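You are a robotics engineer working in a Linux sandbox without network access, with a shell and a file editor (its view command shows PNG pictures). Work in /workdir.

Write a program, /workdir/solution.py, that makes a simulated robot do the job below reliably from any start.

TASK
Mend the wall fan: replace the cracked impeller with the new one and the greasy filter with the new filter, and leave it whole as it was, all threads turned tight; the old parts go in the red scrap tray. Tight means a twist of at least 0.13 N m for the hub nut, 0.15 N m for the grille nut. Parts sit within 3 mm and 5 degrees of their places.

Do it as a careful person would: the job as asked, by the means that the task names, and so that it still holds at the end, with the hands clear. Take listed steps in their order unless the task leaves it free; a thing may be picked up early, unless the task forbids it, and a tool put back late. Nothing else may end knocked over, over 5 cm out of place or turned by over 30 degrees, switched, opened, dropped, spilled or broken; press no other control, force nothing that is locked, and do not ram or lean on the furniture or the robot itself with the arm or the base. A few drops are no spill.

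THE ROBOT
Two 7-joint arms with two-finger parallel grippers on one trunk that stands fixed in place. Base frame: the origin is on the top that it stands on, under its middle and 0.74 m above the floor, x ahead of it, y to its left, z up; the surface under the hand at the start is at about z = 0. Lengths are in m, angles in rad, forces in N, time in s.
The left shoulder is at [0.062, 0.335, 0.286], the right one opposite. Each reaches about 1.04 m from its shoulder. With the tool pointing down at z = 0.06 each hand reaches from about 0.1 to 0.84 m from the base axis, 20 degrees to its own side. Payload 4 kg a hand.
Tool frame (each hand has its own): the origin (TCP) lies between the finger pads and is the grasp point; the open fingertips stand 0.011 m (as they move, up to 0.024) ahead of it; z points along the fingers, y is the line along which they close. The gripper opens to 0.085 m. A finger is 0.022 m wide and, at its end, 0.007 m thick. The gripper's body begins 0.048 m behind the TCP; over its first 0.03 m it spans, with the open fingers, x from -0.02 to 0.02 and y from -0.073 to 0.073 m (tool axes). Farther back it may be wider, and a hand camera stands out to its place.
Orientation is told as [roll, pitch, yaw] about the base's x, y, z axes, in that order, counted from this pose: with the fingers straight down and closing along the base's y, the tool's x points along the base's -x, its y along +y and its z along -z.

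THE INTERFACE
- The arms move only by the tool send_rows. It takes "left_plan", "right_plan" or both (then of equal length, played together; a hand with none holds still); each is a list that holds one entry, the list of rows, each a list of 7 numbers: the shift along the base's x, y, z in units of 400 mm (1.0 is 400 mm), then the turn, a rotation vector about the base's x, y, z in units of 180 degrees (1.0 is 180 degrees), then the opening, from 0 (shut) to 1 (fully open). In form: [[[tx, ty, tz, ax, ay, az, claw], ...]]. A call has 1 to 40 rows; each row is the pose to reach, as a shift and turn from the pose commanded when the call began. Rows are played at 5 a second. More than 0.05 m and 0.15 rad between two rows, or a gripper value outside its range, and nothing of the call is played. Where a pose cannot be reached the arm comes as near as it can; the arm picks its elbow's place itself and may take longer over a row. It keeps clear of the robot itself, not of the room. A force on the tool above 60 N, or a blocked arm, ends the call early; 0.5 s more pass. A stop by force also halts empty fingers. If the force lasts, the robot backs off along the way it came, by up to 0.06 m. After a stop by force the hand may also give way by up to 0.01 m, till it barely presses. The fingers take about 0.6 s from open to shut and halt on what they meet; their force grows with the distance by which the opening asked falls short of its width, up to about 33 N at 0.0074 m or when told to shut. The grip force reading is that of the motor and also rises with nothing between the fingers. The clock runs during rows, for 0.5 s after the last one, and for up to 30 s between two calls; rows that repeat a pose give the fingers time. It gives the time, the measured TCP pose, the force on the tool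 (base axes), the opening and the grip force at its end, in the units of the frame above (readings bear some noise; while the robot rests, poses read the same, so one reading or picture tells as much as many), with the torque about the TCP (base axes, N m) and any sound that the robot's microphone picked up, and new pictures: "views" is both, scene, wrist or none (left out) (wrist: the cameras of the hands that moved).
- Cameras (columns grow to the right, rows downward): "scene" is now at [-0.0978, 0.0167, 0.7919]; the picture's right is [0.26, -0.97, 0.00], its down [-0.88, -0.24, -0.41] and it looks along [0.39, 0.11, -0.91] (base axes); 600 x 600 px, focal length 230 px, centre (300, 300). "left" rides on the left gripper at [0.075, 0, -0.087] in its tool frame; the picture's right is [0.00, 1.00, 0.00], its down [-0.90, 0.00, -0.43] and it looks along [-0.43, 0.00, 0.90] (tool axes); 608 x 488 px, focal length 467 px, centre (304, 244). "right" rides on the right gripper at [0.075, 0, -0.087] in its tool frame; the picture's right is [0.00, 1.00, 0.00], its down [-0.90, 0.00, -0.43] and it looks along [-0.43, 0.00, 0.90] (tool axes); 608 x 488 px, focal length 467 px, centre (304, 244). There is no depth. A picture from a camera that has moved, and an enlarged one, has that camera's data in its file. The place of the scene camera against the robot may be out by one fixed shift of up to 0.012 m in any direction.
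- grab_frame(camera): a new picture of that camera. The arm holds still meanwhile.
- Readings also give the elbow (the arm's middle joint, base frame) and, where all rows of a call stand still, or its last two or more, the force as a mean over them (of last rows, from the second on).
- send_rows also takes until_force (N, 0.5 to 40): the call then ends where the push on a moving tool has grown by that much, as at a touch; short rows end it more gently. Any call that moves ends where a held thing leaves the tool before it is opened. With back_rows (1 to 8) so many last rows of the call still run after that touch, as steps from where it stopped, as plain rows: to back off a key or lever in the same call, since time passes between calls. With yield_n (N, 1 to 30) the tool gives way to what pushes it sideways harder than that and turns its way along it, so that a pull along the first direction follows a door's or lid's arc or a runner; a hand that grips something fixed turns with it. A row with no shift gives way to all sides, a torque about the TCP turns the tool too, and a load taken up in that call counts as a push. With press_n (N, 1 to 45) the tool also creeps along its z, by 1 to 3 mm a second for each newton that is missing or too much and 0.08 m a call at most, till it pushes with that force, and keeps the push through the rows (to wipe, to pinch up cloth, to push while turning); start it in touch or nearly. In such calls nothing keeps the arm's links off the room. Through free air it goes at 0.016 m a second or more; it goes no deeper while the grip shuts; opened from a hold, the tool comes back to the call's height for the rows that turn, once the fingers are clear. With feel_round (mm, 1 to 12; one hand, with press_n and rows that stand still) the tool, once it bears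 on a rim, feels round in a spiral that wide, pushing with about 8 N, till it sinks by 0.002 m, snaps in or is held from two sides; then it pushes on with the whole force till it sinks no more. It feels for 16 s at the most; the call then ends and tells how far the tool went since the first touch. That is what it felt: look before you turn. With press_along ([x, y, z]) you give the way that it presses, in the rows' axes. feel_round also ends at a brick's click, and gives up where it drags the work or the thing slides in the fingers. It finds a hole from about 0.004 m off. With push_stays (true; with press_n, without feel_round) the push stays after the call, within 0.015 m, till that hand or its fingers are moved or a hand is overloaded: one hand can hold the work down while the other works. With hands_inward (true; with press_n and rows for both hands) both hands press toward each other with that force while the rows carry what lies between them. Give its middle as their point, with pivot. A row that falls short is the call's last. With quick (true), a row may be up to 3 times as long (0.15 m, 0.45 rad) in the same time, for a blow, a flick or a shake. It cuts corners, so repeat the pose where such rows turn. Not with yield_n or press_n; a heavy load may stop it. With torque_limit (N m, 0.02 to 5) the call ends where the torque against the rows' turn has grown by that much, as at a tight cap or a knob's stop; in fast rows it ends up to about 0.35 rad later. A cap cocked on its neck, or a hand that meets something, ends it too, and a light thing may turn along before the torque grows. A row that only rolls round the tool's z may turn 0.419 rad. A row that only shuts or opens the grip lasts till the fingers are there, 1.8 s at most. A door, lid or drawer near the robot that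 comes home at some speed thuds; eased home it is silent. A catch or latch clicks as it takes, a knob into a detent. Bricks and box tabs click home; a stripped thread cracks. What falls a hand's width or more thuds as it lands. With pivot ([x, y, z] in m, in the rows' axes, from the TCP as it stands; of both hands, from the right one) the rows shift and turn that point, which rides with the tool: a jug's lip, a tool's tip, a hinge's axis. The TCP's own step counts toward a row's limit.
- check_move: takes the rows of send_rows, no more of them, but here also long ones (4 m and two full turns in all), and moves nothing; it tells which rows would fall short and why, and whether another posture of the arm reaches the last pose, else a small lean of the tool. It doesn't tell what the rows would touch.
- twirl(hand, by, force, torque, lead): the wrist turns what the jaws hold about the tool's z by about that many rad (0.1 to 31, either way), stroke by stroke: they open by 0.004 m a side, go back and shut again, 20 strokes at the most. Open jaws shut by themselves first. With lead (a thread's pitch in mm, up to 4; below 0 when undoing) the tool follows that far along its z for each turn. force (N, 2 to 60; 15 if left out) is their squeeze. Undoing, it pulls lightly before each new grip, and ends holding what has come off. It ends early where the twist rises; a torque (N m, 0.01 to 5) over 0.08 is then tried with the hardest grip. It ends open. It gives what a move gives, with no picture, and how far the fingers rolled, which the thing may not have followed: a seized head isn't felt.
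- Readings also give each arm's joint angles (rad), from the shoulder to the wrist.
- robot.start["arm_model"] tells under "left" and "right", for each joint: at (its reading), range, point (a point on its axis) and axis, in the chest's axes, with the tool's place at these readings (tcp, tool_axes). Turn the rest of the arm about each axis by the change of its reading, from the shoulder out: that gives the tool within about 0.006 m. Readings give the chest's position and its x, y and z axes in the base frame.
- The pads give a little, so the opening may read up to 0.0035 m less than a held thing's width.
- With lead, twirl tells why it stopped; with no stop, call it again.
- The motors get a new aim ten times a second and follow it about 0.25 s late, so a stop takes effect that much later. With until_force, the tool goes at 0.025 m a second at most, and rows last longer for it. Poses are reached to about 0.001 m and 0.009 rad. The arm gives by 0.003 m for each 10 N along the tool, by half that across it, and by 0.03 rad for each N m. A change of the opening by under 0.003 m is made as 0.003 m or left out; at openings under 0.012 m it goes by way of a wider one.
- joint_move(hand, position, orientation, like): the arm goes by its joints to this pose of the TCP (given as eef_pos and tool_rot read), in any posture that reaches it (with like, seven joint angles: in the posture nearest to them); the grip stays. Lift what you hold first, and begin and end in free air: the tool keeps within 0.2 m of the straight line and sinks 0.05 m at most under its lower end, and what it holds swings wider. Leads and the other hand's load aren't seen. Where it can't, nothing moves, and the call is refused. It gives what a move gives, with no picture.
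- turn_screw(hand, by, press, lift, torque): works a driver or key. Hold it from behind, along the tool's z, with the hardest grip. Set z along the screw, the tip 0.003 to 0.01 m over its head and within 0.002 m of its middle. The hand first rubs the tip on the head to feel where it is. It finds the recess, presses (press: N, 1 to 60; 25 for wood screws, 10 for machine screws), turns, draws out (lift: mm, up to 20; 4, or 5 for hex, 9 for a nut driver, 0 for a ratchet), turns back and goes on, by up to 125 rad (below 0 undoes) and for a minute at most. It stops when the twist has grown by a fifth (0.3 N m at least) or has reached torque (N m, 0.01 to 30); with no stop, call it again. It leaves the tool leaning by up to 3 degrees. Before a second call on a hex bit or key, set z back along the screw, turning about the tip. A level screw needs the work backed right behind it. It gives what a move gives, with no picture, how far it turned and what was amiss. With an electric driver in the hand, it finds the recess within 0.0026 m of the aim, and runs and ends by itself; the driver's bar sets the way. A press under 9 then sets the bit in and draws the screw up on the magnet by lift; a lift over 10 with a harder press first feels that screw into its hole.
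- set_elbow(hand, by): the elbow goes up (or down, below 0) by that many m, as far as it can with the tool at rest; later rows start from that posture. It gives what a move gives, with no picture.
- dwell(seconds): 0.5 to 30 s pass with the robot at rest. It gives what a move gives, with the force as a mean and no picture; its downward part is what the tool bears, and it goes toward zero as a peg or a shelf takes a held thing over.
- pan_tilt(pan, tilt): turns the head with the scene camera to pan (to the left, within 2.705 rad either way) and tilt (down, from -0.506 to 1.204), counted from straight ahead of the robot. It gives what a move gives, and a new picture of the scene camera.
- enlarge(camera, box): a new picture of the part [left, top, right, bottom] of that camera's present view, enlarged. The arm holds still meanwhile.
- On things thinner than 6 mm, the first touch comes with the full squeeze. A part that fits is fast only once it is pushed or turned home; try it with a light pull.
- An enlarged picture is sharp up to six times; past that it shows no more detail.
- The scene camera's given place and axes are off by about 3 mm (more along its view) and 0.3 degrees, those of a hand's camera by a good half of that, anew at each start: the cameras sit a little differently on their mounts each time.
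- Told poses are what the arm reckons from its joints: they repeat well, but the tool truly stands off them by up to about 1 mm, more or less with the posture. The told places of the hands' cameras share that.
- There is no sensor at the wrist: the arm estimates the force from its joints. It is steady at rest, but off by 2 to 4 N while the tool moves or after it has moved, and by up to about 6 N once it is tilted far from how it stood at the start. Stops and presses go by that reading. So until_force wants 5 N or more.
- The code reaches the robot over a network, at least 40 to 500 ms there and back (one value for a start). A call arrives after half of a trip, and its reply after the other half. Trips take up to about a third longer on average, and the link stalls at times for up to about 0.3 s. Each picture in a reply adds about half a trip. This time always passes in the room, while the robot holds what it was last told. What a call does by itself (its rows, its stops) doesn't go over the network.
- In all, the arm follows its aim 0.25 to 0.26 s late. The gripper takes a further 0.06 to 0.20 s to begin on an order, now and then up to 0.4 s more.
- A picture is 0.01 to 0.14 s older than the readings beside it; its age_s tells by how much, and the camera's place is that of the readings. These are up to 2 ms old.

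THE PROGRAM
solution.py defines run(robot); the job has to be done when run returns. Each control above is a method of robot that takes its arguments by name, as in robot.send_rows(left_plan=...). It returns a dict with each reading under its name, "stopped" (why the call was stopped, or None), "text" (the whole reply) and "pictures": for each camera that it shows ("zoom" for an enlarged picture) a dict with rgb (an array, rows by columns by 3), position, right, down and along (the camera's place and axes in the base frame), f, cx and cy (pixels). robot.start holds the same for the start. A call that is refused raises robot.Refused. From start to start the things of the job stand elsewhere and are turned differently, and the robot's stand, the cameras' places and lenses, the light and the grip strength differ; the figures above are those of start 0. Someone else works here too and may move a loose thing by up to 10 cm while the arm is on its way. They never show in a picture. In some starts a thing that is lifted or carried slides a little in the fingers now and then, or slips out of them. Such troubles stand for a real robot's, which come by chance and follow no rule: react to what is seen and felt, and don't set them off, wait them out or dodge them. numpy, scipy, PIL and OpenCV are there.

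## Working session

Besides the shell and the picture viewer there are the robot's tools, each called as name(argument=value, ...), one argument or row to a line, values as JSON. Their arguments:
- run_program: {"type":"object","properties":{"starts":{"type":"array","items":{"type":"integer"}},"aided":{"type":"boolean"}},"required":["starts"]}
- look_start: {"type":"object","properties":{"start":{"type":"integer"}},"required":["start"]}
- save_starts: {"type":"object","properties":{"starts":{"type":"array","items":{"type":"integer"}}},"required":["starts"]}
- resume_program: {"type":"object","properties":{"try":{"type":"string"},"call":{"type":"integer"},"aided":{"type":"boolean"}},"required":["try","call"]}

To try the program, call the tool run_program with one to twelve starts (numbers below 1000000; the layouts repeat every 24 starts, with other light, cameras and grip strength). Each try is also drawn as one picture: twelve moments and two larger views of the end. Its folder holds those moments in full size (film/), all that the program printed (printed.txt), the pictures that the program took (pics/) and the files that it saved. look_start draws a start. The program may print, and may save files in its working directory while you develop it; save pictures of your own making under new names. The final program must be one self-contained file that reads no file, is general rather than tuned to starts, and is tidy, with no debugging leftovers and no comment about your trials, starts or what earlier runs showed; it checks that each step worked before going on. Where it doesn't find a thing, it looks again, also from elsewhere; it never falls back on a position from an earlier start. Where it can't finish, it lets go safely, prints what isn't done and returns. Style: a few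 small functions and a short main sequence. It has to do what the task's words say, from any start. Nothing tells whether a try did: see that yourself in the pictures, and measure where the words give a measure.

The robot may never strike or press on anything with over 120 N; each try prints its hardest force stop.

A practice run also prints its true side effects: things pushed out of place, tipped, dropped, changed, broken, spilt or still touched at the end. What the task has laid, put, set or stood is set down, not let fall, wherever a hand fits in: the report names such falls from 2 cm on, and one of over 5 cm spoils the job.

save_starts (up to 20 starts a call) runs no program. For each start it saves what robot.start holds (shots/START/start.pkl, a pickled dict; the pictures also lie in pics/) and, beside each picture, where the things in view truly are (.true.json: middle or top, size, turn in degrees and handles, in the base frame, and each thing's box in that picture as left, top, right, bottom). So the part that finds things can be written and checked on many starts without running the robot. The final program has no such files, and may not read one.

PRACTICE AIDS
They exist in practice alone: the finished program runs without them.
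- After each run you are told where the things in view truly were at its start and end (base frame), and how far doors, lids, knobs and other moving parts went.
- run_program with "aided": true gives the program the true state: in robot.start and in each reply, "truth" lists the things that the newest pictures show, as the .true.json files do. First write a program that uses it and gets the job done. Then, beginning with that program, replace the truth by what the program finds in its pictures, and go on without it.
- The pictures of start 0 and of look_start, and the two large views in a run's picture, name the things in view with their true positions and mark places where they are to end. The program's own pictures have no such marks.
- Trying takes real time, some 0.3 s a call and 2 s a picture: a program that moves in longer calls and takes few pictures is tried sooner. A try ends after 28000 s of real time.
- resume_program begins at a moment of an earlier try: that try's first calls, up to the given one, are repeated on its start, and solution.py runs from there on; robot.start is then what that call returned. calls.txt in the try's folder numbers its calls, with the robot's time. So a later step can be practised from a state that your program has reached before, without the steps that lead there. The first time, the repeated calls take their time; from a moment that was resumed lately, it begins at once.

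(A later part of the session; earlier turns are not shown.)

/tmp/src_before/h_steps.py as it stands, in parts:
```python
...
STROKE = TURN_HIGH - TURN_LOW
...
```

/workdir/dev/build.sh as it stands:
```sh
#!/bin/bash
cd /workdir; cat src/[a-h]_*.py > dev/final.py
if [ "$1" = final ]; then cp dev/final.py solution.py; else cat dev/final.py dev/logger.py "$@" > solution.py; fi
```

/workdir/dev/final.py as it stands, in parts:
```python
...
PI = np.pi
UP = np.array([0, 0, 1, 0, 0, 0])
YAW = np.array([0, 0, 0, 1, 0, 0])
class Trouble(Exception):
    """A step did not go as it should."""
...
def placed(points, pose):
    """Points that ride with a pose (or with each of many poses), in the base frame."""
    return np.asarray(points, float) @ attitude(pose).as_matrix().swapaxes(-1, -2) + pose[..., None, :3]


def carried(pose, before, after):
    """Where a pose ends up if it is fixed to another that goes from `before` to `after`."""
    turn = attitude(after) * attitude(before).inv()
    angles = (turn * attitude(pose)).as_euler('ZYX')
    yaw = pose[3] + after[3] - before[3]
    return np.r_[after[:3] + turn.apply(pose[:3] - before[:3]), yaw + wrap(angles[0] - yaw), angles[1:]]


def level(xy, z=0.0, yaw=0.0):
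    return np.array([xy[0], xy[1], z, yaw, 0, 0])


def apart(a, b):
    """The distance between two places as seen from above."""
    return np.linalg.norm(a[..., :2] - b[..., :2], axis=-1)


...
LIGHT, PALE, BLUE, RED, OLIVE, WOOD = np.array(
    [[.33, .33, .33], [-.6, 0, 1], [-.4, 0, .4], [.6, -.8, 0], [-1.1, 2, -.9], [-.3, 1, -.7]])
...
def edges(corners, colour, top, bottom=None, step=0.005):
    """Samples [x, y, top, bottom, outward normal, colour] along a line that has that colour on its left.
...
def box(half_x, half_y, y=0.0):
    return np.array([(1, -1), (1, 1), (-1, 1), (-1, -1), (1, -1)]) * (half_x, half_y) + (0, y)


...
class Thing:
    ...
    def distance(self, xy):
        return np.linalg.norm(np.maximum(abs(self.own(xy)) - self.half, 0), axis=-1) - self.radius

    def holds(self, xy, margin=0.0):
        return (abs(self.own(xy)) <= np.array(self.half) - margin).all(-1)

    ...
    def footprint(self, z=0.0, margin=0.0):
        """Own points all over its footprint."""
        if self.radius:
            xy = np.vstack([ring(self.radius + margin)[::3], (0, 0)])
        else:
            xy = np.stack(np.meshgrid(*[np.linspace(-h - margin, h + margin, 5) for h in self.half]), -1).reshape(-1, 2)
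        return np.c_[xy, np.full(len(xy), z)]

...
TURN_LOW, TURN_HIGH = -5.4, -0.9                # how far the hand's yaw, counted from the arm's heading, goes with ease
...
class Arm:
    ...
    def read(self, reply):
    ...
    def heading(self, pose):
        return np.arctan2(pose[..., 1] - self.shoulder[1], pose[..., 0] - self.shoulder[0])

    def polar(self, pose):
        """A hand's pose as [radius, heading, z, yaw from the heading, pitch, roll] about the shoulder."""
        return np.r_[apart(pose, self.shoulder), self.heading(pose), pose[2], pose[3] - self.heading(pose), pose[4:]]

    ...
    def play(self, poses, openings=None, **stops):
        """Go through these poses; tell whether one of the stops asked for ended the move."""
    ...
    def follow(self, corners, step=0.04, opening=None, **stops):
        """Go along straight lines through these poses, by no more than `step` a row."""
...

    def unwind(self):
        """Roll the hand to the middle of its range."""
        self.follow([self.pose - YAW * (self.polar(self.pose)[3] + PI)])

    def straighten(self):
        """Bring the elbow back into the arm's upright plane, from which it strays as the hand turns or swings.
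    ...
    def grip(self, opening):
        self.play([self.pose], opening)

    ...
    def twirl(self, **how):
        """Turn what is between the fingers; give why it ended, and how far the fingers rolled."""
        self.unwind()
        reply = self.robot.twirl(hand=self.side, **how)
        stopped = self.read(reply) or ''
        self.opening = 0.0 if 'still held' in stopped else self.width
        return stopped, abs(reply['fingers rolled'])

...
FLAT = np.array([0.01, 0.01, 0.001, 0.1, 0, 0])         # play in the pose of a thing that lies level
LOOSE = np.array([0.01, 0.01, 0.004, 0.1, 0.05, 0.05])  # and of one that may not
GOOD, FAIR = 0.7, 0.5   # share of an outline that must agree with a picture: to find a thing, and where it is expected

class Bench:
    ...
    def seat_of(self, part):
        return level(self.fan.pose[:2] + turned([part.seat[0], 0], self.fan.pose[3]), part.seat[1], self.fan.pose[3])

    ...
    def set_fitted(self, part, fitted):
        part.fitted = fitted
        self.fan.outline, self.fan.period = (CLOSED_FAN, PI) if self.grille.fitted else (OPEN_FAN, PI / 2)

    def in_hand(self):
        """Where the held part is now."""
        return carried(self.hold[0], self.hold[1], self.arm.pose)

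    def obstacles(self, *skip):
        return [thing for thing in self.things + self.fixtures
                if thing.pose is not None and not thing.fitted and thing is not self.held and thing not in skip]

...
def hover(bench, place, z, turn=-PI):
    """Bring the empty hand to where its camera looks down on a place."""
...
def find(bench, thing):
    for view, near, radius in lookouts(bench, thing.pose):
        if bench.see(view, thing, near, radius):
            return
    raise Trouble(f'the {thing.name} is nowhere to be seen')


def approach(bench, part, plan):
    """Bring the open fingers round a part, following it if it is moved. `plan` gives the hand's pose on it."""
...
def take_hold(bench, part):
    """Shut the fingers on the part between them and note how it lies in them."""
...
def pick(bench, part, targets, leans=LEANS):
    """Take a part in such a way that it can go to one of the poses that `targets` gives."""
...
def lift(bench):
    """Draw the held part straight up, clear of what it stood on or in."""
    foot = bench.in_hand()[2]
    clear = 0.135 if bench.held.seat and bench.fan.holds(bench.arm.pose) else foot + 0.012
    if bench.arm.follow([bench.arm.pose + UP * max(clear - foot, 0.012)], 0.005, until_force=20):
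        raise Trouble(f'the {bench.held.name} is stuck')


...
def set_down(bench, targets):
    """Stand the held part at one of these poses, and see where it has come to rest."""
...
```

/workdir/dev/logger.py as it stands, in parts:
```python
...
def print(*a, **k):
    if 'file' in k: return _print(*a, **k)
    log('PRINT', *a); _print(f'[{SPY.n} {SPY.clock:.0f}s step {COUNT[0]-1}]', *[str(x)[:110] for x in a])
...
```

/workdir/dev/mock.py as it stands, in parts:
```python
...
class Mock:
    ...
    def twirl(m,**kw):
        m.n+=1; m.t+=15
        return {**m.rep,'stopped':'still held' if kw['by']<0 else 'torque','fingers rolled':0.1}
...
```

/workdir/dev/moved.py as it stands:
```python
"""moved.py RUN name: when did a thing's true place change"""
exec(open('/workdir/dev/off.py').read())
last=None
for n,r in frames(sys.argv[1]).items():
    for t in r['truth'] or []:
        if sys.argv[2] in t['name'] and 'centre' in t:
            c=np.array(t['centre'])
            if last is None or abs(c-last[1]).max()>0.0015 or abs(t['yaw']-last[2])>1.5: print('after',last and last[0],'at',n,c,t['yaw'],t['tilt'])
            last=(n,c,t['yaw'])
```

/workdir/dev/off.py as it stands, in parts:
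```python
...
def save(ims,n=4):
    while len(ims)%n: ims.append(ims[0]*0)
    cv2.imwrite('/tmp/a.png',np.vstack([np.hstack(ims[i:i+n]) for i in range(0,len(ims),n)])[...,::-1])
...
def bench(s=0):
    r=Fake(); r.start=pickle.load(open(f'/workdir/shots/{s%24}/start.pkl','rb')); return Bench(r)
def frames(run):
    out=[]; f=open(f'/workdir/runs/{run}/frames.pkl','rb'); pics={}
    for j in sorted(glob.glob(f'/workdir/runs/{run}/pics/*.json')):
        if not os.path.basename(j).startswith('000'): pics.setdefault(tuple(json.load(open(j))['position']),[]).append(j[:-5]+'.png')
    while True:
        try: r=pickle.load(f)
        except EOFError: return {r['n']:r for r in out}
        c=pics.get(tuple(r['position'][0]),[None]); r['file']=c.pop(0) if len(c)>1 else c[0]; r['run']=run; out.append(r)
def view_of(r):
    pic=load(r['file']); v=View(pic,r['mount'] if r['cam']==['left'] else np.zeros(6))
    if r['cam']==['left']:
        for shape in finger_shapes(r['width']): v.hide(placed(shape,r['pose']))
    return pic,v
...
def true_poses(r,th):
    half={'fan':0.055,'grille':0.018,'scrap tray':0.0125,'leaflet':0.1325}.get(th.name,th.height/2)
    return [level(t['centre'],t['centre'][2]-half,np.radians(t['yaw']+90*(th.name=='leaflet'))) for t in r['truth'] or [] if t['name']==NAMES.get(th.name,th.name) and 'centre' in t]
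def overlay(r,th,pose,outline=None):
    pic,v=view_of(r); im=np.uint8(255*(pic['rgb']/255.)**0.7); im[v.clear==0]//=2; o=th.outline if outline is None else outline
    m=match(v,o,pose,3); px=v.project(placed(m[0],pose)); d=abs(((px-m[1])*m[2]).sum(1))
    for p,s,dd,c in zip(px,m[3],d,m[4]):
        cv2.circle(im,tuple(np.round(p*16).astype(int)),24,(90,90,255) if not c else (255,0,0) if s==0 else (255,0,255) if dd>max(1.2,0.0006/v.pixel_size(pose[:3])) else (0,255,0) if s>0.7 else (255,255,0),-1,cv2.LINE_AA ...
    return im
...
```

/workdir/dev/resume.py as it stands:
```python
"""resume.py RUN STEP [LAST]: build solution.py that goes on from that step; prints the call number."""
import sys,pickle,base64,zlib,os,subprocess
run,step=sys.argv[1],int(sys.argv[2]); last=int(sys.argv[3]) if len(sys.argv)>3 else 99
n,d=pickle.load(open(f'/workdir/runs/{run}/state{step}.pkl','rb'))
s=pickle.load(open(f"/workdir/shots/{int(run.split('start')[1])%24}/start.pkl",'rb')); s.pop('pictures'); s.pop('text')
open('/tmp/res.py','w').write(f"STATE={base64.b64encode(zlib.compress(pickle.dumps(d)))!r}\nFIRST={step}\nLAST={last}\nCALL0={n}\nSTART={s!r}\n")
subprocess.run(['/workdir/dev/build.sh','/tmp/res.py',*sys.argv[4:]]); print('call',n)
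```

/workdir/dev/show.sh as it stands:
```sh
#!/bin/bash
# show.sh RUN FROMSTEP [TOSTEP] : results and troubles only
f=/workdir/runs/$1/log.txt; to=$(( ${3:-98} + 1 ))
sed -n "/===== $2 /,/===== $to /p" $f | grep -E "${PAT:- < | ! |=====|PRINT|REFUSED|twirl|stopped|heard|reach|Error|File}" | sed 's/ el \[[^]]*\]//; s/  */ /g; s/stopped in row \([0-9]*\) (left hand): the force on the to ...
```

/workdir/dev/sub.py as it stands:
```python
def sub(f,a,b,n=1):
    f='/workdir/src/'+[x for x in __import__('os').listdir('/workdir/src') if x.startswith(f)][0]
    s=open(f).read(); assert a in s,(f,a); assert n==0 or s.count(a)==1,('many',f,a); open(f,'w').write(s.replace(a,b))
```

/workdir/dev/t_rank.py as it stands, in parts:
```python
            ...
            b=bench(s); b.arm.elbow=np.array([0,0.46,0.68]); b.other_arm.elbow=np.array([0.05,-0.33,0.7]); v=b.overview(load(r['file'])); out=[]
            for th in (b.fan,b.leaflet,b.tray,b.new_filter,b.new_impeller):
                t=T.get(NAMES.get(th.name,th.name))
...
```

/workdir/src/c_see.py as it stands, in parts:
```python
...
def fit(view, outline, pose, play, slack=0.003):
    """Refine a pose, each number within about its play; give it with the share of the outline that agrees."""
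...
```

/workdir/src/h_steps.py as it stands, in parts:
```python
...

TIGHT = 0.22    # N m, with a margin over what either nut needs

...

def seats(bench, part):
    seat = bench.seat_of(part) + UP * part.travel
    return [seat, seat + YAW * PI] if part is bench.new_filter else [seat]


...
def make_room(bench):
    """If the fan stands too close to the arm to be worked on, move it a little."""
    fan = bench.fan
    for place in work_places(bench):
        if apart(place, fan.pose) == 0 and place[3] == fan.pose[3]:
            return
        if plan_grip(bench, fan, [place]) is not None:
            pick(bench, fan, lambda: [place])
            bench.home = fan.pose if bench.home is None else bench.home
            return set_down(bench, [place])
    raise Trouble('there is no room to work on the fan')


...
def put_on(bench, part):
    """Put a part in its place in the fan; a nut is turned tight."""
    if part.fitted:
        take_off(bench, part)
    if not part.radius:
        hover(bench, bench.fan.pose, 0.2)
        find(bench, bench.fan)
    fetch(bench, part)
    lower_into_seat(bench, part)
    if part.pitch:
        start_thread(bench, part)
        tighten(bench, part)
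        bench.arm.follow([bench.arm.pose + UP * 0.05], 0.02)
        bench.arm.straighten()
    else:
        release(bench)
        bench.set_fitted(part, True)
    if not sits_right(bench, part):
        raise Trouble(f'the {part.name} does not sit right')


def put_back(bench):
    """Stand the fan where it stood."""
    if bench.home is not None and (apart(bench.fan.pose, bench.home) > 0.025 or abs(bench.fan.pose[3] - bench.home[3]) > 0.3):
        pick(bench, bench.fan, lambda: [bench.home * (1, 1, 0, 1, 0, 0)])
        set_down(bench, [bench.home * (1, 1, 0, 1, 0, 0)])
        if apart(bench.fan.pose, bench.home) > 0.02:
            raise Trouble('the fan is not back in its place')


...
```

```bash
cd /workdir && python3 - <<'EOF'
import sys; sys.path.insert(0,'dev')
from sub import sub
sub('e',"edges(box(0.14, 0.08), RED, 0.025, 0.012)","edges(box(0.14, 0.08), 0.3 * RED, 0.025, 0.012)")
EOF
dev/build.sh final; sed -i 's/for th in (b.fan,b.leaflet,b.tray,b.new_filter,b.new_impeller):/for th in (b.fan,b.leaflet,b.tray,b.new_filter,b.new_impeller)[:int(os.environ.get("N",5))]:/' dev/t_rank.py; (N=3 python3 dev/t_rank.py 028_start8 028_start9 028_start12 028_start0 | cut -d'|' -f1,3) & N=3 python3 dev/t_rank.py 026_start7 028_start11 028_start3 028_start4 028_start6 028_start5 028_start1| cut -d'|' -f1,3; wait; cat dev/ev.py | head -40
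```

```text
start7 9 fan #0 0.98/0.58 | p tray #0 0.95/0.64
start7 10 fan #0 0.99/0.58 | p tray #0 0.95/0.35
start11 8 fan #0 0.98/0.56 | p tray #0 0.95/0.45
start3 10 fan #0 0.93/0.60 | p tray #0 0.95/0.57
start4 9 fan #0 0.97/0.54 | p tray #0 0.95/0.59
start6 9 fan #0 0.99/0.60 | p tray #0 0.90/0.40
start5 7 fan #0 0.96/0.57 | p tray #0 0.91/0.33
start1 9 fan #0 0.94/0.60 | p tray #0 0.95/0.63
start8 9 fan #0 0.95/0.55 | p tray #0 0.89/0.75
start8 10 fan #0 0.97/0.66 | p tray #-1 0.00/0.17
start8 11 fan #0 0.97/0.56 | p tray #0 0.94/0.60
start9 7 fan #0 0.95/0.54 | p tray #0 0.90/0.16
start9 8 fan #0 0.96/0.55 | p tray #2 0.84/0.15
start9 9 fan #0 0.96/0.53 | p tray #0 0.91/0.58
start12 11 fan #0 0.96/0.84 | p tray #0 0.90/0.35
start0 10 fan #0 0.91/0.59 | p tray #0 0.86/0.13
"""ev.py RUNS...: refit every looked-for thing from its true pose; report shares and errors."""
exec(open('/workdir/dev/off.py').read())
import re,collections
only=[a[2:] for a in sys.argv[1:] if a.startswith('--')]
b=bench(); TH={t.name:t for t in b.things}; R=collections.defaultdict(list)
for run in [a for a in sys.argv[1:] if not a.startswith('--')]:
    F=frames(run); seen=set(); last={}
    for l in open(f'runs/{run}/log.txt'):
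        m=re.search(r'< (spot|measure_hold) ([a-z ]+?) (z\S+ r(\S+) )?\[',l)
        if not m or int(l[1:5]) not in F: continue
        n,name=int(l[1:5]),m[2]; r=F[n]; th=TH[name]
        if (n,name) in seen or r['cam']!=['left'] or not r['mount'].any() or (only and not any(o in name for o in only)): continue
        seen.add((n,name)); ts=true_poses(r,th)
        if not ts: continue
        t=min(ts,key=lambda t:apart(t,r['pose']))
        if apart(t,r['pose'])>0.1: continue
        pic,v=view_of(r); o=th.outline; held=m[1]!='spot'
        if name=='fan':
            o=CLOSED_FAN if r['things'][1][2] else OPEN_FAN
            if r['held'] and r['held'][0]!='fan': h=TH[r['held'][0]]; v.hide(placed(np.vstack([h.footprint(z,0.002) for z in (0,h.height)]),r['held'][1]))
        play=(LOOSE if th.period else LOOSE*(1,1,.2,0,0,0)) if held else FLAT*(1,1,1,*[th.period>0]*3)
        p,q=fit(v,o,t,play); ctx='held' if held else 'close' if m[4]=='0.005' else 'far'
        e=turned((p-t)[:2],-r['pose'][3])
        R[name+(' open' if o is OPEN_FAN else ''),ctx,'fan' if t[2]>0.02 and not held else ''].append((q,*(1000*np.r_[e,p[2]-t[2]]),np.hypot(*p[4:]),run,n))
for k in sorted(R):
    a=np.array([x[:5] for x in R[k]],float); w=min(R[k])
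    print(f"{' '.join(k):32s} n{len(a):3d} q {np.percentile(a[:,0],[0,10,50]).round(2)} err {a[:,1:4].mean(0).round(1)} sd {a[:,1:4].std(0).round(1)} tilt {a[:,4].max():.3f} worst {w[5]} {w[6]}")
```

```bash
cd /workdir && W=190 dev/show.sh 028_start11 8 8 | grep -v twirl | head -50; python3 dev/moved.py 028_start11 "red scrap tray"; echo; W=190 dev/show.sh 028_start6 15 15
```

```text
[ 184 895.1] ===== 8 scrap cracked impeller
[ 189 904.4] < spot scrap tray z0.000 r0.120 [0.85, 0.76, 0.77, 0.55] (576.4 511.1 -1.9 | 0.804) ERR (23.4 25.1 -2.4) yaw 0.1 tilt 0
[ 191 908.9] < spot fan z0.000 r0.120 [0.96, 0.51, 0.66, 0.44] (317.1 284.3 -0.4 | -1.439) ERR (1.1 1.3 -0.4) yaw -0.4 tilt 0
[ 191 908.9] < spot cracked impeller z0.028 r0.006 [0.98] (317.1 284.3 28.2 | -1.430) ERR (1.1 2.3 0.2) yaw 0.1 tilt 0
[ 194 917.3] < lower goal (317.1 284.3 46.2 | -3.344) height 0.2
[ 195 917.3] < spot cracked impeller z0.028 r0.005 [0.75] (317.1 284.0 28.3 | -1.428) ERR (1.1 2.0 0.3) yaw 0.2 tilt 0
[ 197 920.1] < measure_hold cracked impeller [0.79, 0.79] (317.3 284.1 28.5 | -1.428 -0.011 -0.005) ERR (0.3 1.3 0.5) yaw 1.2 tilt 1 off (0.2 -0.3 -18.4)
[ 201 932.2] < measure_hold cracked impeller [0.95, 0.95] (621.6 557.3 50.9 | -0.853 0.010 0.005) ERR (-0.4 2.2 0.9) yaw 1.1 tilt 1 off (-0.3 0.2 -18.3)
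[ 203 937.4] . send_ left_=16 until=7 (620.3 556.8 52.3 | -2.772 0.002 -0.005) f [0.8, 0.4, 1.0] tz -0.01 w 0.04 touch 11
[ 203 937.4] < lower goal (620.5 557.2 22.3 | -2.774 0.004 -0.005) height 10.0
[ 204 938.6] ! set_down Trouble('something is in the way of the cracked impeller')
[ 204 938.6] PRINT Trouble: something is in the way of the cracked impeller
[ 208 943.7] < measure_hold cracked impeller [0.79, 0.79] (540.9 718.0 47.8 | -0.586 -0.082 0.216) ERR (-0.3 2.4 0.5) yaw 0.4 tilt 14 off (-4.7 0.4 -18.1)
[ 210 950.3] . send_ left_=17 until=7 (541.6 717.9 38.3 | -2.489 -0.229 -0.017) f [0.8, -0.1, -0.9] tz 0.1 w 0.04 touch 17
[ 210 950.3] < lower goal (537.9 715.0 18.7 | -2.488 -0.230 -0.013) height 0.1
[ 213 953.6] < spot cracked impeller z0.000 r0.120 [0.81, 0.07, 0.11, 0.11] (537.3 714.5 -0.3 | -0.589) ERR (-0.7 1.5 -0.3) yaw 0.2 tilt 0
[ 215 957.5] < spot scrap tray z0.000 r0.120 [0.82, 0.73, 0.77, 0.46] (577.4 512.1 -1.7 | 0.806) ERR (24.4 26.1 -2.2) yaw 0.2 tilt 0
[ 217 961.5] < spot cracked impeller z0.000 r0.120 [0.85, 0.14, 0.11, 0.08] (537.5 714.8 -0.4 | -0.589) ERR (-0.5 1.8 -0.4) yaw 0.2 tilt 0
[ 220 969.3] < lower goal (537.5 714.8 17.6 | -2.480) height -0.6
[ 221 969.3] < spot cracked impeller z-0.000 r0.005 [0.85] (537.6 714.9 0.2 | -0.590) ERR (-0.4 1.9 0.2) yaw 0.2 tilt 0
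[ 223 972.0] < measure_hold cracked impeller [0.85, 0.85] (537.7 715.0 0.3 | -0.589 -0.004 -0.003) ERR (-1.3 2.0 0.3) yaw 0.3 tilt 0 off (-0.7 -0.1 -17.3)
[ 227 977.8] < measure_hold cracked impeller [0.95, 0.95] (621.9 558.3 47.9 | -0.887 0.006 -0.000) ERR (-0.1 2.2 -0.1) yaw 1.2 tilt 0 off (-0.7 0.6 -17.9)
[ 229 982.6] . send_ left_=16 until=7 (620.4 559.1 50.9 | -2.773 0.011 -0.003) f [-0.4, -0.5, 2.0] tz 0.11 w 0.0396 touch 10
[ 229 982.6] < lower goal (620.8 558.5 21.9 | -2.773 0.004 -0.001) height 9.0
[ 230 983.8] ! set_down Trouble('something is in the way of the cracked impeller')
[ 230 983.8] PRINT Trouble: something is in the way of the cracked impeller
[ 234 988.8] < measure_hold cracked impeller [0.78, 0.78] (541.3 718.5 49.9 | -0.618 -0.080 0.205) ERR (-0.8 2.0 -0.3) yaw 0.6 tilt 13 off (-5.2 -0.8 -16.6)
[ 236 995.1] . send_ left_=17 until=7 (542.3 715.1 37.0 | -2.486 -0.220 -0.019) f [-0.8, 0.1, 1.4] tz -0.04 w 0.0396 touch 16
[ 236 995.1] < lower goal (537.8 713.3 17.3 | -2.487 -0.219 -0.016) height 0.2
[ 239 998.4] < spot cracked impeller z0.000 r0.120 [0.82, 0.11, 0.08, 0.1] (538.1 712.8 -0.2 | -0.619) ERR (-0.9 1.8 -0.2) yaw 0.5 tilt 0
[ 241 1002.3] < spot scrap tray z0.000 r0.120 [0.96, 0.84, 0.73, 0.79] (555.4 489.7 -1.5 | 0.797) ERR (0.4 1.7 -2.0) yaw -0.3 tilt 0
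[ 243 1006.1] < spot cracked impeller z0.000 r0.120 [0.85, 0.14, 0.14, 0.09] (538.3 712.9 -0.3 | -0.620) ERR (-0.7 1.9 -0.3) yaw 0.5 tilt 0
[ 246 1013.9] < lower goal (538.3 712.9 17.7 | -2.483) height -0.5
[ 247 1013.9] < spot cracked impeller z-0.000 r0.005 [0.83] (538.4 713.1 0.2 | -0.620) ERR (-0.6 2.1 0.2) yaw 0.5 tilt 0
[ 249 1016.7] < measure_hold cracked impeller [0.84, 0.84] (538.9 712.5 0.2 | -0.622 -0.003 -0.001) ERR (-1.1 1.6 0.2) yaw 0.4 tilt 0 off (0.3 -0.1 -17.5)
[ 253 1022.9] < measure_hold cracked impeller [0.94, 0.94] (601.2 535.3 52.2 | -0.611 -0.002 -0.001) ERR (-0.8 1.3 0.2) yaw 1.0 tilt 0 off (0.2 0.7 -17.6)
[ 255 1029.0] . send_ left_=16 until=7 (599.7 535.8 42.0 | -2.468 0.004 -0.008) f [0.2, -0.8, 0.3] tz -0.01 w 0.0396 touch 15
[ 255 1029.0] < lower goal (599.9 536.0 21.6 | -2.474 0.001 -0.005) height 0.4
[ 258 1032.5] < spot cracked impeller z0.004 r0.120 [0.99, 0.15, 0.17, 0.21] (600.1 535.8 4.5 | -0.618) ERR (0.1 1.8 0.5) yaw 0.6 tilt 0
[ 260 1036.3] < spot scrap tray z0.000 r0.120 [0.83, 0.39, 0.52, 0.27] (657.2 593.3 -1.5 | 0.794) ERR (102.2 105.3 -2.0) yaw -0.5 tilt 0
[ 260 1036.3] ===== 9 put_on new impeller
after None at 16 [0.566 0.481 0.013] -135.0 0
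after 139 at 144 [0.553 0.486 0.013] -134.0 0
after 227 at 234 [0.555 0.488 0.013] -134.0 0

[ 415 1798.9] ===== 15 put_back
[ 417 1802.9] < spot fan z0.000 r0.120 [0.93, 0.55, 0.52, 0.18] (281.5 202.1 0.3 | 0.531) ERR (0.5 -0.9 0.3) yaw -0.6 tilt 0
[ 420 1810.9] < lower goal (281.5 202.1 105.3 | -2.611) height -0.1
[ 421 1810.9] < spot fan z0.000 r0.005 [0.82] (281.5 202.3 0.5 | 0.531) ERR (0.5 -0.7 0.5) yaw -0.6 tilt 0
[ 423 1813.0] < measure_hold fan [0.81, 0.81] (281.7 202.0 0.4 | 0.532 -0.001 -0.004) ERR (0.5 -0.8 0.4) yaw -0.5 tilt 0 off (-0.2 0.4 -105.1)
[ 425 1817.2] . send_ left_=3 (269.5 206.5 138.8 | -2.856 0.000 -0.003) f [0.4, -1.2, 1.3] tz -0.08 w 0.0 stopped in row 3 (left hand): the held thing left the tool; the commanded pose is no
[ 425 1817.2] ! travel Trouble('stopped in row 3 (left hand): the held thing left the tool; the commanded pose is now the measured one')
[ 425 1817.2] ! set_down Trouble('stopped in row 3 (left hand): the held thing left the tool; the commanded pose is now the measured one')
[ 425 1817.2] PRINT Trouble: stopped in row 3 (left hand): the held thing left the tool; the commanded pose is now the measured one
[ 427 1819.9] ===== 16 stand_aside
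```

```bash
cd /workdir && cat > /tmp/t.py <<'EOF'
exec(open('/workdir/dev/off.py').read())
run='028_start11'; F=frames(run); b=bench(11); ims=[]
for n in (189,241,260):
    r=F[n]; t=true_poses(r,b.tray)[0]; pic,v=view_of(r); p,q=fit(v,b.tray.outline,t,FLAT); print(n,r['pose'],t,p,q)
    ims.append(overlay(r,b.tray,p))
save(ims,3)
EOF
python3 /tmp/t.py; grep -h "spot scrap tray" runs/028_start{0,1,2,3,4,5,6,9,10,11,12}/log.txt | grep r0.120 | sed -E 's/.*r0.120 (\[[^]]*\]).*ERR (\([^)]*\)).*/\1 \2/' | paste - - - - | cut -c1-220;  W=190 dev/show.sh 028_start11 6 6 | sed -n '1,30p'
```

```text
189 [ 0.572   0.4934  0.2402 -2.843   0.     -0.005 ] [ 0.553   0.486   0.0005 -2.3387  0.      0.    ] [ 0.554   0.4879 -0.0009 -2.3352  0.      0.    ] 0.7086337699735985
241 [ 0.597   0.5182  0.2401 -2.812   0.     -0.002 ] [ 0.555   0.488   0.0005 -2.3387  0.      0.    ] [ 0.5554  0.4897 -0.0009 -2.344   0.      0.    ] 0.7320841788596273
260 [ 0.5745  0.4956  0.2399 -2.832  -0.002   0.002 ] [ 0.555   0.488   0.0005 -2.3387  0.      0.    ] [ 0.5554  0.4897 -0.0007 -2.3437  0.      0.    ] 0.7017854702001056
[0.97, 0.63, 0.65, 0.56] (-0.0 -0.2 -0.7)	[0.97, 0.77, 0.63, 0.38] (-0.2 -0.1 -0.9)	[0.97, 0.78, 0.64, 0.39] (-0.3 0.0 -0.9)	[0.97, 0.35, 0.47, 0.33] (-0.1 -0.1 -1.1)
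[0.94, 0.66, 0.59, 0.58] (0.5 1.2 -1.6)	[0.95, 0.67, 0.62, 0.34] (0.4 0.5 -1.9)	[0.93, 0.78, 0.63, 0.33] (0.5 1.3 -1.8)	[0.94, 0.32, 0.46, 0.34] (0.6 1.3 -1.9)
[0.96, 0.4, 0.38, 0.37] (-0.2 -1.9 -1.7)	[0.96, 0.85, 0.84, 0.56] (-0.0 -1.9 -1.4)	[0.96, 0.86, 0.84, 0.56] (0.1 -1.8 -1.6)	[0.95, 0.82, 0.57, 0.57] (-0.1 -1.8 -1.6)
[0.97, 0.63, 0.59, 0.59] (0.1 1.6 -1.2)	[0.97, 0.78, 0.66, 0.59] (0.6 2.1 -1.3)	[0.97, 0.79, 0.66, 0.6] (0.4 1.9 -1.7)	[0.97, 0.34, 0.54, 0.22] (0.6 2.2 -1.7)
[0.97, 0.62, 0.6, 0.34] (-0.5 -0.5 -1.5)	[0.97, 0.77, 0.65, 0.34] (-0.0 -0.2 -1.1)	[0.96, 0.78, 0.66, 0.33] (0.1 -0.5 -0.9)	[0.97, 0.33, 0.54, 0.33] (0.1 -0.4 -1.0)
[0.95, 0.63, 0.38, 0.38] (0.6 0.7 -1.5)	[0.95, 0.86, 0.83, 0.55] (0.5 0.4 -1.1)	[0.95, 0.86, 0.81, 0.55] (0.5 0.6 -1.3)	[0.95, 0.83, 0.57, 0.36] (0.5 0.4 -1.2)
[0.9, 0.6, 0.36, 0.44] (1.2 -0.7 -2.7)	[0.94, 0.6, 0.35, 0.42] (1.0 -0.7 -2.7)	[0.95, 0.81, 0.77, 0.57] (1.0 -0.9 -2.5)	[0.93, 0.82, 0.78, 0.57] (1.0 -0.8 -2.5)
[0.95, 0.77, 0.53, 0.28] (1.2 -0.9 -2.5)	[0.96, 0.67, 0.65, 0.38] (0.1 2.2 -2.3)	[0.96, 0.79, 0.72, 0.57] (0.2 2.0 -2.1)	[0.95, 0.79, 0.73, 0.57] (0.3 1.9 -2.1)
[0.96, 0.56, 0.39, 0.36] (0.2 1.9 -2.4)	[0.92, 0.63, 0.7, 0.39] (-0.7 -1.2 -3.6)	[0.93, 0.84, 0.82, 0.44] (-0.5 -1.1 -3.4)	[0.92, 0.84, 0.8, 0.44] (-0.6 -1.3 -3.1)
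[0.91, 0.8, 0.45, 0.32] (-0.4 -1.0 -3.2)	[0.95, 0.39, 0.38, 0.28] (0.8 1.1 -2.0)	[0.97, 0.84, 0.75, 0.78] (0.9 1.8 -1.9)	[0.85, 0.76, 0.77, 0.55] (23.4 25.1 -2.4)
[0.82, 0.73, 0.77, 0.46] (24.4 26.1 -2.2)	[0.96, 0.84, 0.73, 0.79] (0.4 1.7 -2.0)	[0.83, 0.39, 0.52, 0.27] (102.2 105.3 -2.0)	[0.95, 0.65, 0.37, 0.36] (-1.2 -1.1 -1.6)
[0.95, 0.86, 0.84, 0.56] (-1.0 -1.1 -0.9)	[0.95, 0.86, 0.84, 0.56] (-1.9 -1.4 -1.7)	[0.95, 0.84, 0.57, 0.31] (-1.1 -1.4 -1.3)	
[ 123 600.2] ===== 6 scrap greasy filter
[ 125 604.6] < spot scrap tray z0.000 r0.120 [0.95, 0.39, 0.38, 0.28] (566.8 482.1 -1.5 | 0.785) ERR (0.8 1.1 -2.0) yaw -0.0 tilt 0
[ 129 614.0] < spot fan z0.000 r0.120 [0.99, 0.66, 0.45, 0.36] (318.0 285.1 -0.6 | -1.439) ERR (1.0 1.1 -0.6) yaw -0.5 tilt 0
[ 129 614.0] < spot greasy filter z0.072 r0.006 [1.0] (317.9 284.3 73.1 | -1.439) ERR (0.9 0.3 0.6) yaw -0.4 tilt 0
[ 132 622.6] < lower goal (317.9 284.3 85.1 | -4.581) height 0.2
[ 133 622.6] < spot greasy filter z0.073 r0.005 [0.97] (318.1 284.2 72.5 | -1.439) ERR (1.1 0.2 -0.0) yaw -0.5 tilt 0
[ 135 624.9] < measure_hold greasy filter [0.99, 0.99] (318.7 284.2 72.4 | -1.440 0.002 -0.001) ERR (1.7 0.2 -0.1) yaw 0.5 tilt 0 off (0.1 -0.9 -13.0)
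[ 139 634.0] < measure_hold greasy filter [0.98, 0.98] (521.9 436.3 49.0 | -0.789 -0.000 0.003) ERR (0.9 1.3 0.5) yaw -0.2 tilt 0 off (-0.2 -1.2 -11.7)
[ 141 639.7] . send_ left_=16 until=7 (520.9 435.9 37.0 | 2.362 0.002 0.010) f [0.7, 0.0, -2.1] tz -0.04 w 0.012 touch 15
[ 141 639.7] < lower goal (520.5 436.3 15.7 | -3.926 0.007 0.006) height 1.3
[ 144 643.1] < spot greasy filter z0.004 r0.120 [1.0, 0.37, 0.4, 0.51] (521.9 435.8 5.1 | -0.778) ERR (0.9 0.8 0.6) yaw 0.4 tilt 0
[ 146 648.2] < spot scrap tray z0.000 r0.120 [0.97, 0.84, 0.75, 0.78] (553.9 487.8 -1.4 | 0.806) ERR (0.9 1.8 -1.9) yaw 0.2 tilt 0
[ 146 648.2] ===== 7 take_off hub nut
```

View /tmp/a.png

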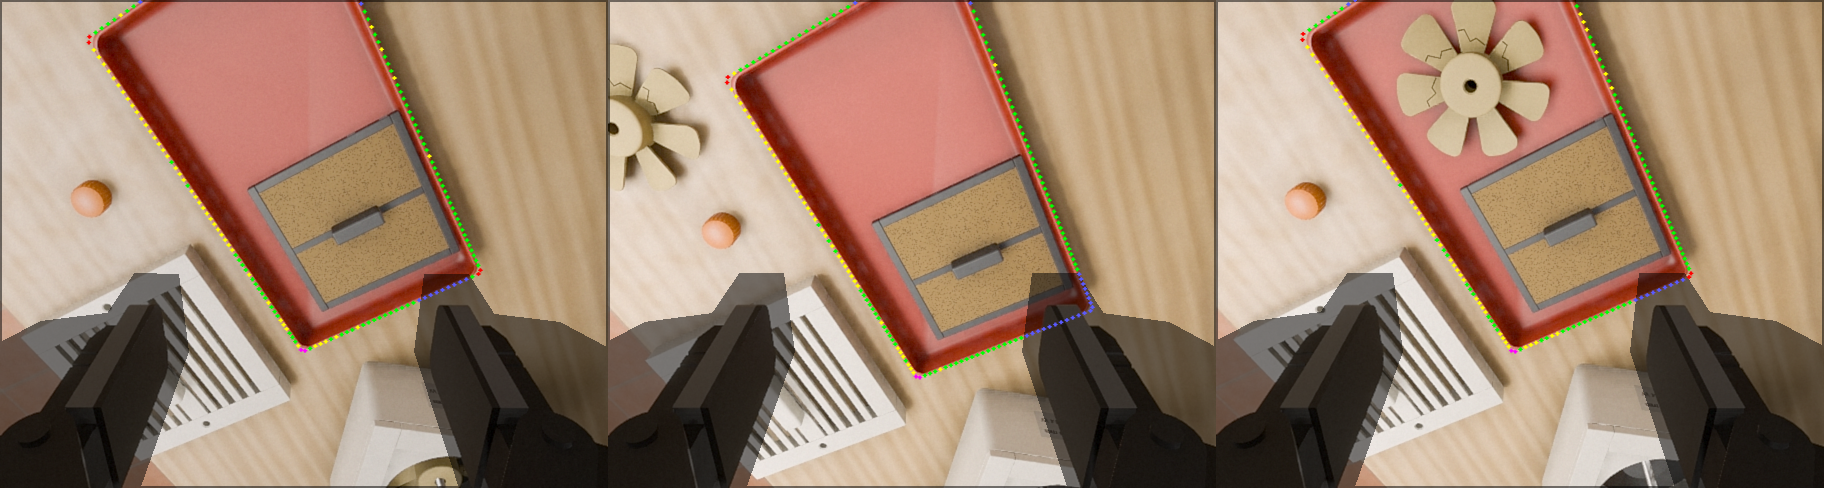

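```bash
cd /workdir && grep -E "^\[ *(13[7-9]|14[0-3]) " runs/028_start11/log.txt | grep " \. " | sed 's/  */ /g' | cut -c1-190; python3 - <<'EOF'
import sys; sys.path.insert(0,'dev')
from sub import sub
sub('e',"0.3 * RED","0.5 * RED")
sub('e',"""        core, on_table = placed(0.75 * thing.footprint(), pose), self.table is None or self.table.holds(pose)
        return on_table and all(other.distance(core).min() > 0 for other in self.obstacles(thing, self.tray))""",
"""        core, on_table = placed(0.75 * thing.footprint(), pose), self.table is None or self.table.holds(pose)
        others = [other for other in self.obstacles(thing, self.tray) if not (other.seat and thing is self.tray)]
        return on_table and all(other.distance(core).min() > 0 for other in others)""")
EOF
dev/build.sh final; (N=3 python3 dev/t_rank.py 028_start8 028_start9 028_start12 028_start0 026_start7| cut -d'|' -f1,3) & python3 dev/ev.py $(cd runs; ls -d 028*) ; wait
```

```text
[ 137 630.6] . send_ left_=1 (317.8 284.5 172.6 | 1.702 0.006 0.005) f [-0.2, 0.0, -2.3] tz 0.0 w 0.012 el [-0. 0.1 -0.18 2.26 0.02 0.79 1.25] 
[ 138 634.0] . send_ left_=12 (520.8 435.8 80.7 | 2.354 0.007 0.003) f [0.4, -2.0, -0.9] tz -0.1 w 0.012 el [-0.22 0.66 0.03 1.73 -0.04 0.76 1.05] 
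[ 140 635.9] . send_ left_=1 (520.8 437.2 81.3 | 2.353 0.007 0.002) f [0.5, -1.2, -0.9] tz -0.12 w 0.012 el [-0.22 0.65 0.03 1.73 -0.04 0.76 1.06] 
[ 141 639.7] . send_ left_=16 until=7 (520.9 435.9 37.0 | 2.362 0.002 0.010) f [0.7, 0.0, -2.1] tz -0.04 w 0.012 el [-0.22 0.74 0.02 1.75 -0.04 0.66 1.05] stopped in row 15 (left hand): the 
[ 142 641.1] . send_ left_=1 (520.5 436.0 37.5 | 2.362 0.003 0.010) f [0.7, 0.1, -1.4] tz -0.07 w 0.0248 el [-0.22 0.74 0.02 1.75 -0.04 0.66 1.05] 
[ 143 643.1] . send_ left_=5 (520.4 435.7 127.8 | 2.362 0.003 0.009) f [0.3, -0.5, -0.1] tz 0.07 w 0.0248 el [-0.22 0.58 0.02 1.68 -0.03 0.89 1.03] 
cracked impeller close           n  2 q [0.83 0.83 0.84] err [-0.8 -1.9  0.2] sd [0.  0.1 0.1] tilt 0.000 worst 028_start11 247
cracked impeller close fan       n 11 q [0.54 0.56 0.73] err [ 0.6 -1.   0.6] sd [1.  0.6 0.2] tilt 0.000 worst 028_start0 213
cracked impeller far             n 15 q [0.81 0.83 0.98] err [ 0.  -1.3  0.3] sd [0.9 0.5 0.5] tilt 0.000 worst 028_start11 213
cracked impeller far fan         n 11 q [0.86 0.88 0.96] err [ 0.7 -1.   0.4] sd [1.1 0.7 0.4] tilt 0.000 worst 028_start0 209
cracked impeller held            n 28 q [0.5  0.59 0.85] err [ 0.  -1.3  0.5] sd [1.2 0.7 0.4] tilt 0.219 worst 028_start1 221
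fan close                        n 10 q [0.81 0.81 0.87] err [ 0.5 -0.2  0.2] sd [1.  0.6 0.2] tilt 0.000 worst 028_start0 388
fan far                          n111 q [0.62 0.87 0.94] err [ 0.3 -0.2  0.1] sd [0.8 0.8 0.3] tilt 0.000 worst 028_start0 368
fan held                         n 19 q [0.61 0.8  0.86] err [ 0.4 -0.2  0.1] sd [0.9 0.6 0.3] tilt 0.007 worst 028_start9 434
fan open far                     n111 q [0.71 0.81 0.96] err [ 0.5 -0.2 -0.3] sd [0.6 0.7 0.3] tilt 0.000 worst 028_start1 282
greasy filter close fan          n 12 q [0.97 0.98 0.99] err [ 0.2 -0.3  0.3] sd [0.6 0.5 0.2] tilt 0.000 worst 028_start11 133
greasy filter far                n 11 q [1. 1. 1.] err [ 0.1 -0.3  0.4] sd [0.6 0.8 0.2] tilt 0.000 worst 028_start9 211
greasy filter far fan            n 12 q [1. 1. 1.] err [ 0.2 -0.2  0.5] sd [0.5 0.4 0.3] tilt 0.000 worst 028_start5 144
greasy filter held               n 23 q [0.98 0.99 0.99] err [ 0.1 -0.4  0.5] sd [0.6 0.5 0.3] tilt 0.010 worst 028_start11 139
grille close                     n 13 q [0.87 0.89 0.91] err [-0.2 -0.4  0.2] sd [0.6 0.5 0.2] tilt 0.000 worst 028_start6 349
grille close fan                 n 11 q [0.82 0.84 0.9 ] err [ 0.3 -0.5  0.2] sd [0.6 0.4 0.1] tilt 0.000 worst 028_start1 125
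grille far                       n 25 q [0.94 0.95 0.97] err [-0.1 -0.3  0.1] sd [0.7 0.7 0.2] tilt 0.000 worst 028_start6 144
grille far fan                   n 22 q [0.93 0.94 0.96] err [ 0.5 -0.3 -0.1] sd [0.6 0.4 0.2] tilt 0.000 worst 028_start6 126
grille held                      n 47 q [0.74 0.8  0.88] err [-0.  -0.5  0.2] sd [0.8 0.5 0.3] tilt 0.163 worst 028_start9 364
grille nut close                 n 23 q [0.9  0.91 0.94] err [ 0.2 -0.4 -0. ] sd [0.7 0.7 0.3] tilt 0.000 worst 028_start3 357
grille nut close fan             n 24 q [0.81 0.86 0.91] err [ 0.3 -0.5 -0.2] sd [0.7 0.6 0.3] tilt 0.000 worst 028_start11 70
grille nut far                   n 47 q [0.73 0.89 0.99] err [-0.1 -0.2  0.4] sd [0.6 0.7 0.2] tilt 0.000 worst 028_start9 139
grille nut far fan               n 47 q [0.71 0.91 0.97] err [ 0.1 -0.3  0.1] sd [0.7 0.7 0.2] tilt 0.000 worst 028_start8 89
grille nut held                  n 96 q [0.73 0.86 1.  ] err [ 0.4 -0.1 -0.5] sd [0.6 0.7 0.3] tilt 0.000 worst 028_start1 337
hub nut close                    n 11 q [0.99 1.   1.  ] err [ 0.3 -0.3 -0.1] sd [0.8 0.5 0.2] tilt 0.000 worst 028_start1 260
hub nut close fan                n 11 q [0.89 0.94 0.99] err [ 0.3 -0.4  0. ] sd [0.5 0.4 0.2] tilt 0.000 worst 028_start1 171
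hub nut far                      n 23 q [0.94 1.   1.  ] err [-0.  -0.1 -0.2] sd [0.9 0.6 0.2] tilt 0.000 worst 028_start4 201
hub nut far fan                  n 22 q [0.94 0.99 1.  ] err [ 0.1 -0.3  0. ] sd [0.5 0.5 0.3] tilt 0.000 worst 028_start9 217
hub nut held                     n 44 q [0.83 1.   1.  ] err [-0.1 -0.1  0. ] sd [0.8 0.6 0.3] tilt 0.000 worst 028_start4 196
new filter close                 n 11 q [0.98 0.99 1.  ] err [ 0.3 -0.1  0.3] sd [0.7 0.5 0.2] tilt 0.000 worst 028_start1 291
new filter far                   n 11 q [1. 1. 1.] err [0.3 0.  0.6] sd [0.7 0.6 0.3] tilt 0.000 worst 028_start12 308
new filter far fan               n 11 q [1. 1. 1.] err [ 0.1 -0.1  0.6] sd [0.7 0.6 0.2] tilt 0.000 worst 028_start12 323
new filter held                  n 25 q [0.99 0.99 1.  ] err [ 0.2 -0.2  0.6] sd [0.6 0.6 0.4] tilt 0.033 worst 028_start1 293
new impeller close               n 16 q [0.7  0.75 0.83] err [ 0.2 -0.3  0.6] sd [0.6 0.7 0.2] tilt 0.000 worst 028_start11 269
new impeller far                 n 21 q [0.86 0.87 0.93] err [ 0.2 -0.3  0.2] sd [0.5 0.7 0.3] tilt 0.000 worst 028_start11 265
new impeller far fan             n 11 q [0.86 0.86 0.88] err [ 0.3 -0.   0.4] sd [0.5 0.7 0.3] tilt 0.000 worst 028_start2 250
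new impeller held                n 32 q [0.73 0.79 0.84] err [ 0.4 -0.4  0.3] sd [0.5 0.8 0.3] tilt 0.014 worst 028_start11 271
scrap tray far                   n 47 q [0.75 0.94 0.95] err [-0.4 -0.1 -1.3] sd [1.  1.  0.4] tilt 0.000 worst 028_start10 169
start8 9 fan #0 0.95/0.55 | p tray #0 0.91/0.77
start8 10 fan #0 0.97/0.66 | p tray #-1 0.00/0.33
start8 11 fan #0 0.97/0.56 | p tray #0 0.98/0.61
start9 7 fan #0 0.95/0.54 | p tray #0 0.95/0.29
start9 8 fan #0 0.96/0.55 | p tray #11 0.91/0.28
start9 9 fan #0 0.96/0.53 | p tray #0 0.97/0.64
start12 11 fan #0 0.96/0.84 | p tray #0 1.00/0.39
start0 10 fan #0 0.91/0.59 | p tray #0 0.99/0.26
start7 9 fan #0 0.98/0.58 | p tray #0 1.00/0.69
start7 10 fan #0 0.99/0.58 | p tray #0 1.00/0.36
```

```bash
cd /workdir && python3 - <<'EOF'
import sys; sys.path.insert(0,'dev')
from sub import sub
sub('e',"GOOD, FAIR = 0.7, 0.5 ","GOOD, FAIR = 0.7, 0.45")
sub('d','''    def unwind(self):
        """Roll the hand to the middle of its range."""
        self.follow([self.pose - YAW * (self.polar(self.pose)[3] + PI)])

''','')
sub('d','''        self.unwind()
''','')
s=open('src/h_steps.py').read()
a=s.index("TIGHT = 0.22"); b=s.index("def seats(")
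s=s[:a]+'''STROKE = 3.6    # a turn of the hand that leaves the elbow near its place
TIGHT = 0.22    # N m, with a margin over what either nut needs


def on_axis(bench, nut, height, turn):
    """The hand's pose on a nut that stands so far up its thread."""
    return level(nut.pose, nut.seat[1] + np.clip(height, 0, nut.travel) + nut.pinch, bench.arm.heading(nut.pose) + turn)


def stroke(bench, nut, height, by, **how):
    """Wind the open hand back and turn the nut, below 0 to undo it; give why that ended and the nut's new height."""
    arm = bench.arm
    start = on_axis(bench, nut, height, np.sign(by) * STROKE / 2 - PI)
    arm.play([*np.linspace(arm.pose, arm.pose + YAW * (start - arm.pose), 16), start], nut.width + 0.012)
    stopped, rolled = arm.twirl(by=by, lead=np.sign(by) * 1000 * nut.pitch, **how)
    return stopped, height - np.sign(by) * max(rolled, 1) * nut.pitch / (2 * PI)


def unscrew(bench, nut):
    """Undo a nut and lift it off."""
    approach(bench, nut, lambda: on_axis(bench, nut, nut.pose[2] - nut.seat[1], -PI))
    stopped, height = '', nut.pose[2] - nut.seat[1]
    while 'still held' not in stopped:
        if height > nut.travel + 3 * nut.pitch:
            raise Trouble(f'the {nut.name} has not come off')
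        stopped, height = stroke(bench, nut, height, -STROKE, force=20)
    take_hold(bench, nut)
    lift(bench)
    bench.arm.straighten()


def start_thread(bench, nut):
    """Turn the held nut, which stands on the tip of its thread, as far as the wrist goes; give its height."""
    arm, start = bench.arm, bench.in_hand()
    turn = (TURN_LOW - TURN_HIGH) * (YAW + UP * nut.pitch / (2 * PI))
    arm.follow([carried(arm.pose, start, start + share * turn) for share in np.linspace(0, 1, 20)])
    nut.pose, bench.held = bench.seat_of(nut), None
    bench.set_fitted(nut, True)
    arm.grip(nut.width + 0.012)
    return nut.travel + turn[2]


def tighten(bench, nut, height):
    """Turn the nut down until it takes the torque, and takes it again at a new grip."""
    was_tight = False
    while height > -3 * nut.pitch:
        stopped, height = stroke(bench, nut, height, 2 if was_tight else STROKE, force=15, torque=TIGHT)
        if was_tight and 'torque' in stopped:
            return
        was_tight = 'torque' in stopped
    raise Trouble(f'the {nut.name} has not come tight')


'''+s[b:]
s=s.replace("""        start_thread(bench, part)
        tighten(bench, part)
""","""        tighten(bench, part, start_thread(bench, part))
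""")
s=s.replace("""    if bench.home is not None and (apart(bench.fan.pose, bench.home) > 0.025 or abs(bench.fan.pose[3] - bench.home[3]) > 0.3):
        pick(bench, bench.fan, lambda: [bench.home * (1, 1, 0, 1, 0, 0)])
        set_down(bench, [bench.home * (1, 1, 0, 1, 0, 0)])
        if apart(bench.fan.pose, bench.home) > 0.02:
            raise Trouble('the fan is not back in its place')
""","""    def at_home():
        return apart(fan.pose, home) < 0.02 and abs(fan.pose[3] - home[3]) < 0.2
    fan, home = bench.fan, bench.home
    if home is not None:
        hover(bench, fan.pose, 0.2)
        find(bench, fan)
        if not at_home():
            pick(bench, fan, lambda: [home])
            set_down(bench, [home])
        if not at_home():
            raise Trouble('the fan is not back in its place')
""")
s=s.replace("""            pick(bench, fan, lambda: [place])
            bench.home = fan.pose if bench.home is None else bench.home
""","""            bench.home = fan.pose * (1, 1, 0, 1, 0, 0) if bench.home is None else bench.home
            pick(bench, fan, lambda: [place])
""")
open('src/h_steps.py','w').write(s)
EOF
sed -i 's/return {\*\*m.rep,.stopped.:.still held. if kw\[.by.\]<0 else .torque.,.fingers rolled.:0.1}/return {**m.rep,"stopped":"still held" if kw["by"]<0 else "torque","fingers rolled":0.1}/' dev/mock.py
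dev/build.sh final; python3 dev/mock.py 8 | tail -3; echo "TRIES=2" > /tmp/two.py; python3 dev/resume.py 028_start8 3 4 /tmp/two.py
```

```text
start 8 The fan is mended.
   calls 294 t 630 cpu 10 moved [ 0.27  0.28  0.   -1.13  0.    0.  ]
call 46
```

resume_program(
  try="028_start8",
  call=46,
  aided=true,
)

```text
start 8: the program ran to its end; ended at 502 s after 82 calls; force stops 0; side effects: none; picture: runs/029_start8/film.png
truly, at the start (base frame, m): fan housing middle [0.272, 0.275, 0.055], turned -65.0 degrees; new impeller middle [0.129, 0.068, 0.012], turned -99.0 degrees; new filter middle [0.114, -0.093, 0.011], turned 178.0 degrees; fan grille middle [0.272, 0.275, 0.097], turned -65.0 degrees; grille nut middle [0.24, 0.342, 0.107], turned -65.0 degrees; grille nut middle [0.304, 0.208, 0.107], turned -65.0 degrees; greasy filter middle [0.272, 0.275, 0.083], turned -65.0 degrees; red scrap tray top [0.26, 0.54, 0.004], turned -90.0 degrees; leaflet middle [0.512, 0.252, 0.133], turned -87.0 degrees; red scrap tray middle [0.26, 0.54, 0.013], turned -90.0 degrees
truly, at the end (base frame, m): fan housing middle [0.3, 0.231, 0.055], turned -94.0 degrees; new impeller middle [0.129, 0.068, 0.012], turned -99.0 degrees; new filter middle [0.114, -0.093, 0.011], turned 178.0 degrees; fan grille middle [0.3, 0.231, 0.097], turned -94.0 degrees; grille nut middle [0.44, -0.105, 0.008], turned -113.0 degrees; grille nut middle [0.361, -0.145, 0.008], turned -93.0 degrees; greasy filter middle [0.299, 0.231, 0.083], turned -94.0 degrees; leaflet middle [0.512, 0.252, 0.133], turned -87.0 degrees
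[128 502s step 16] The fan is mended.
```

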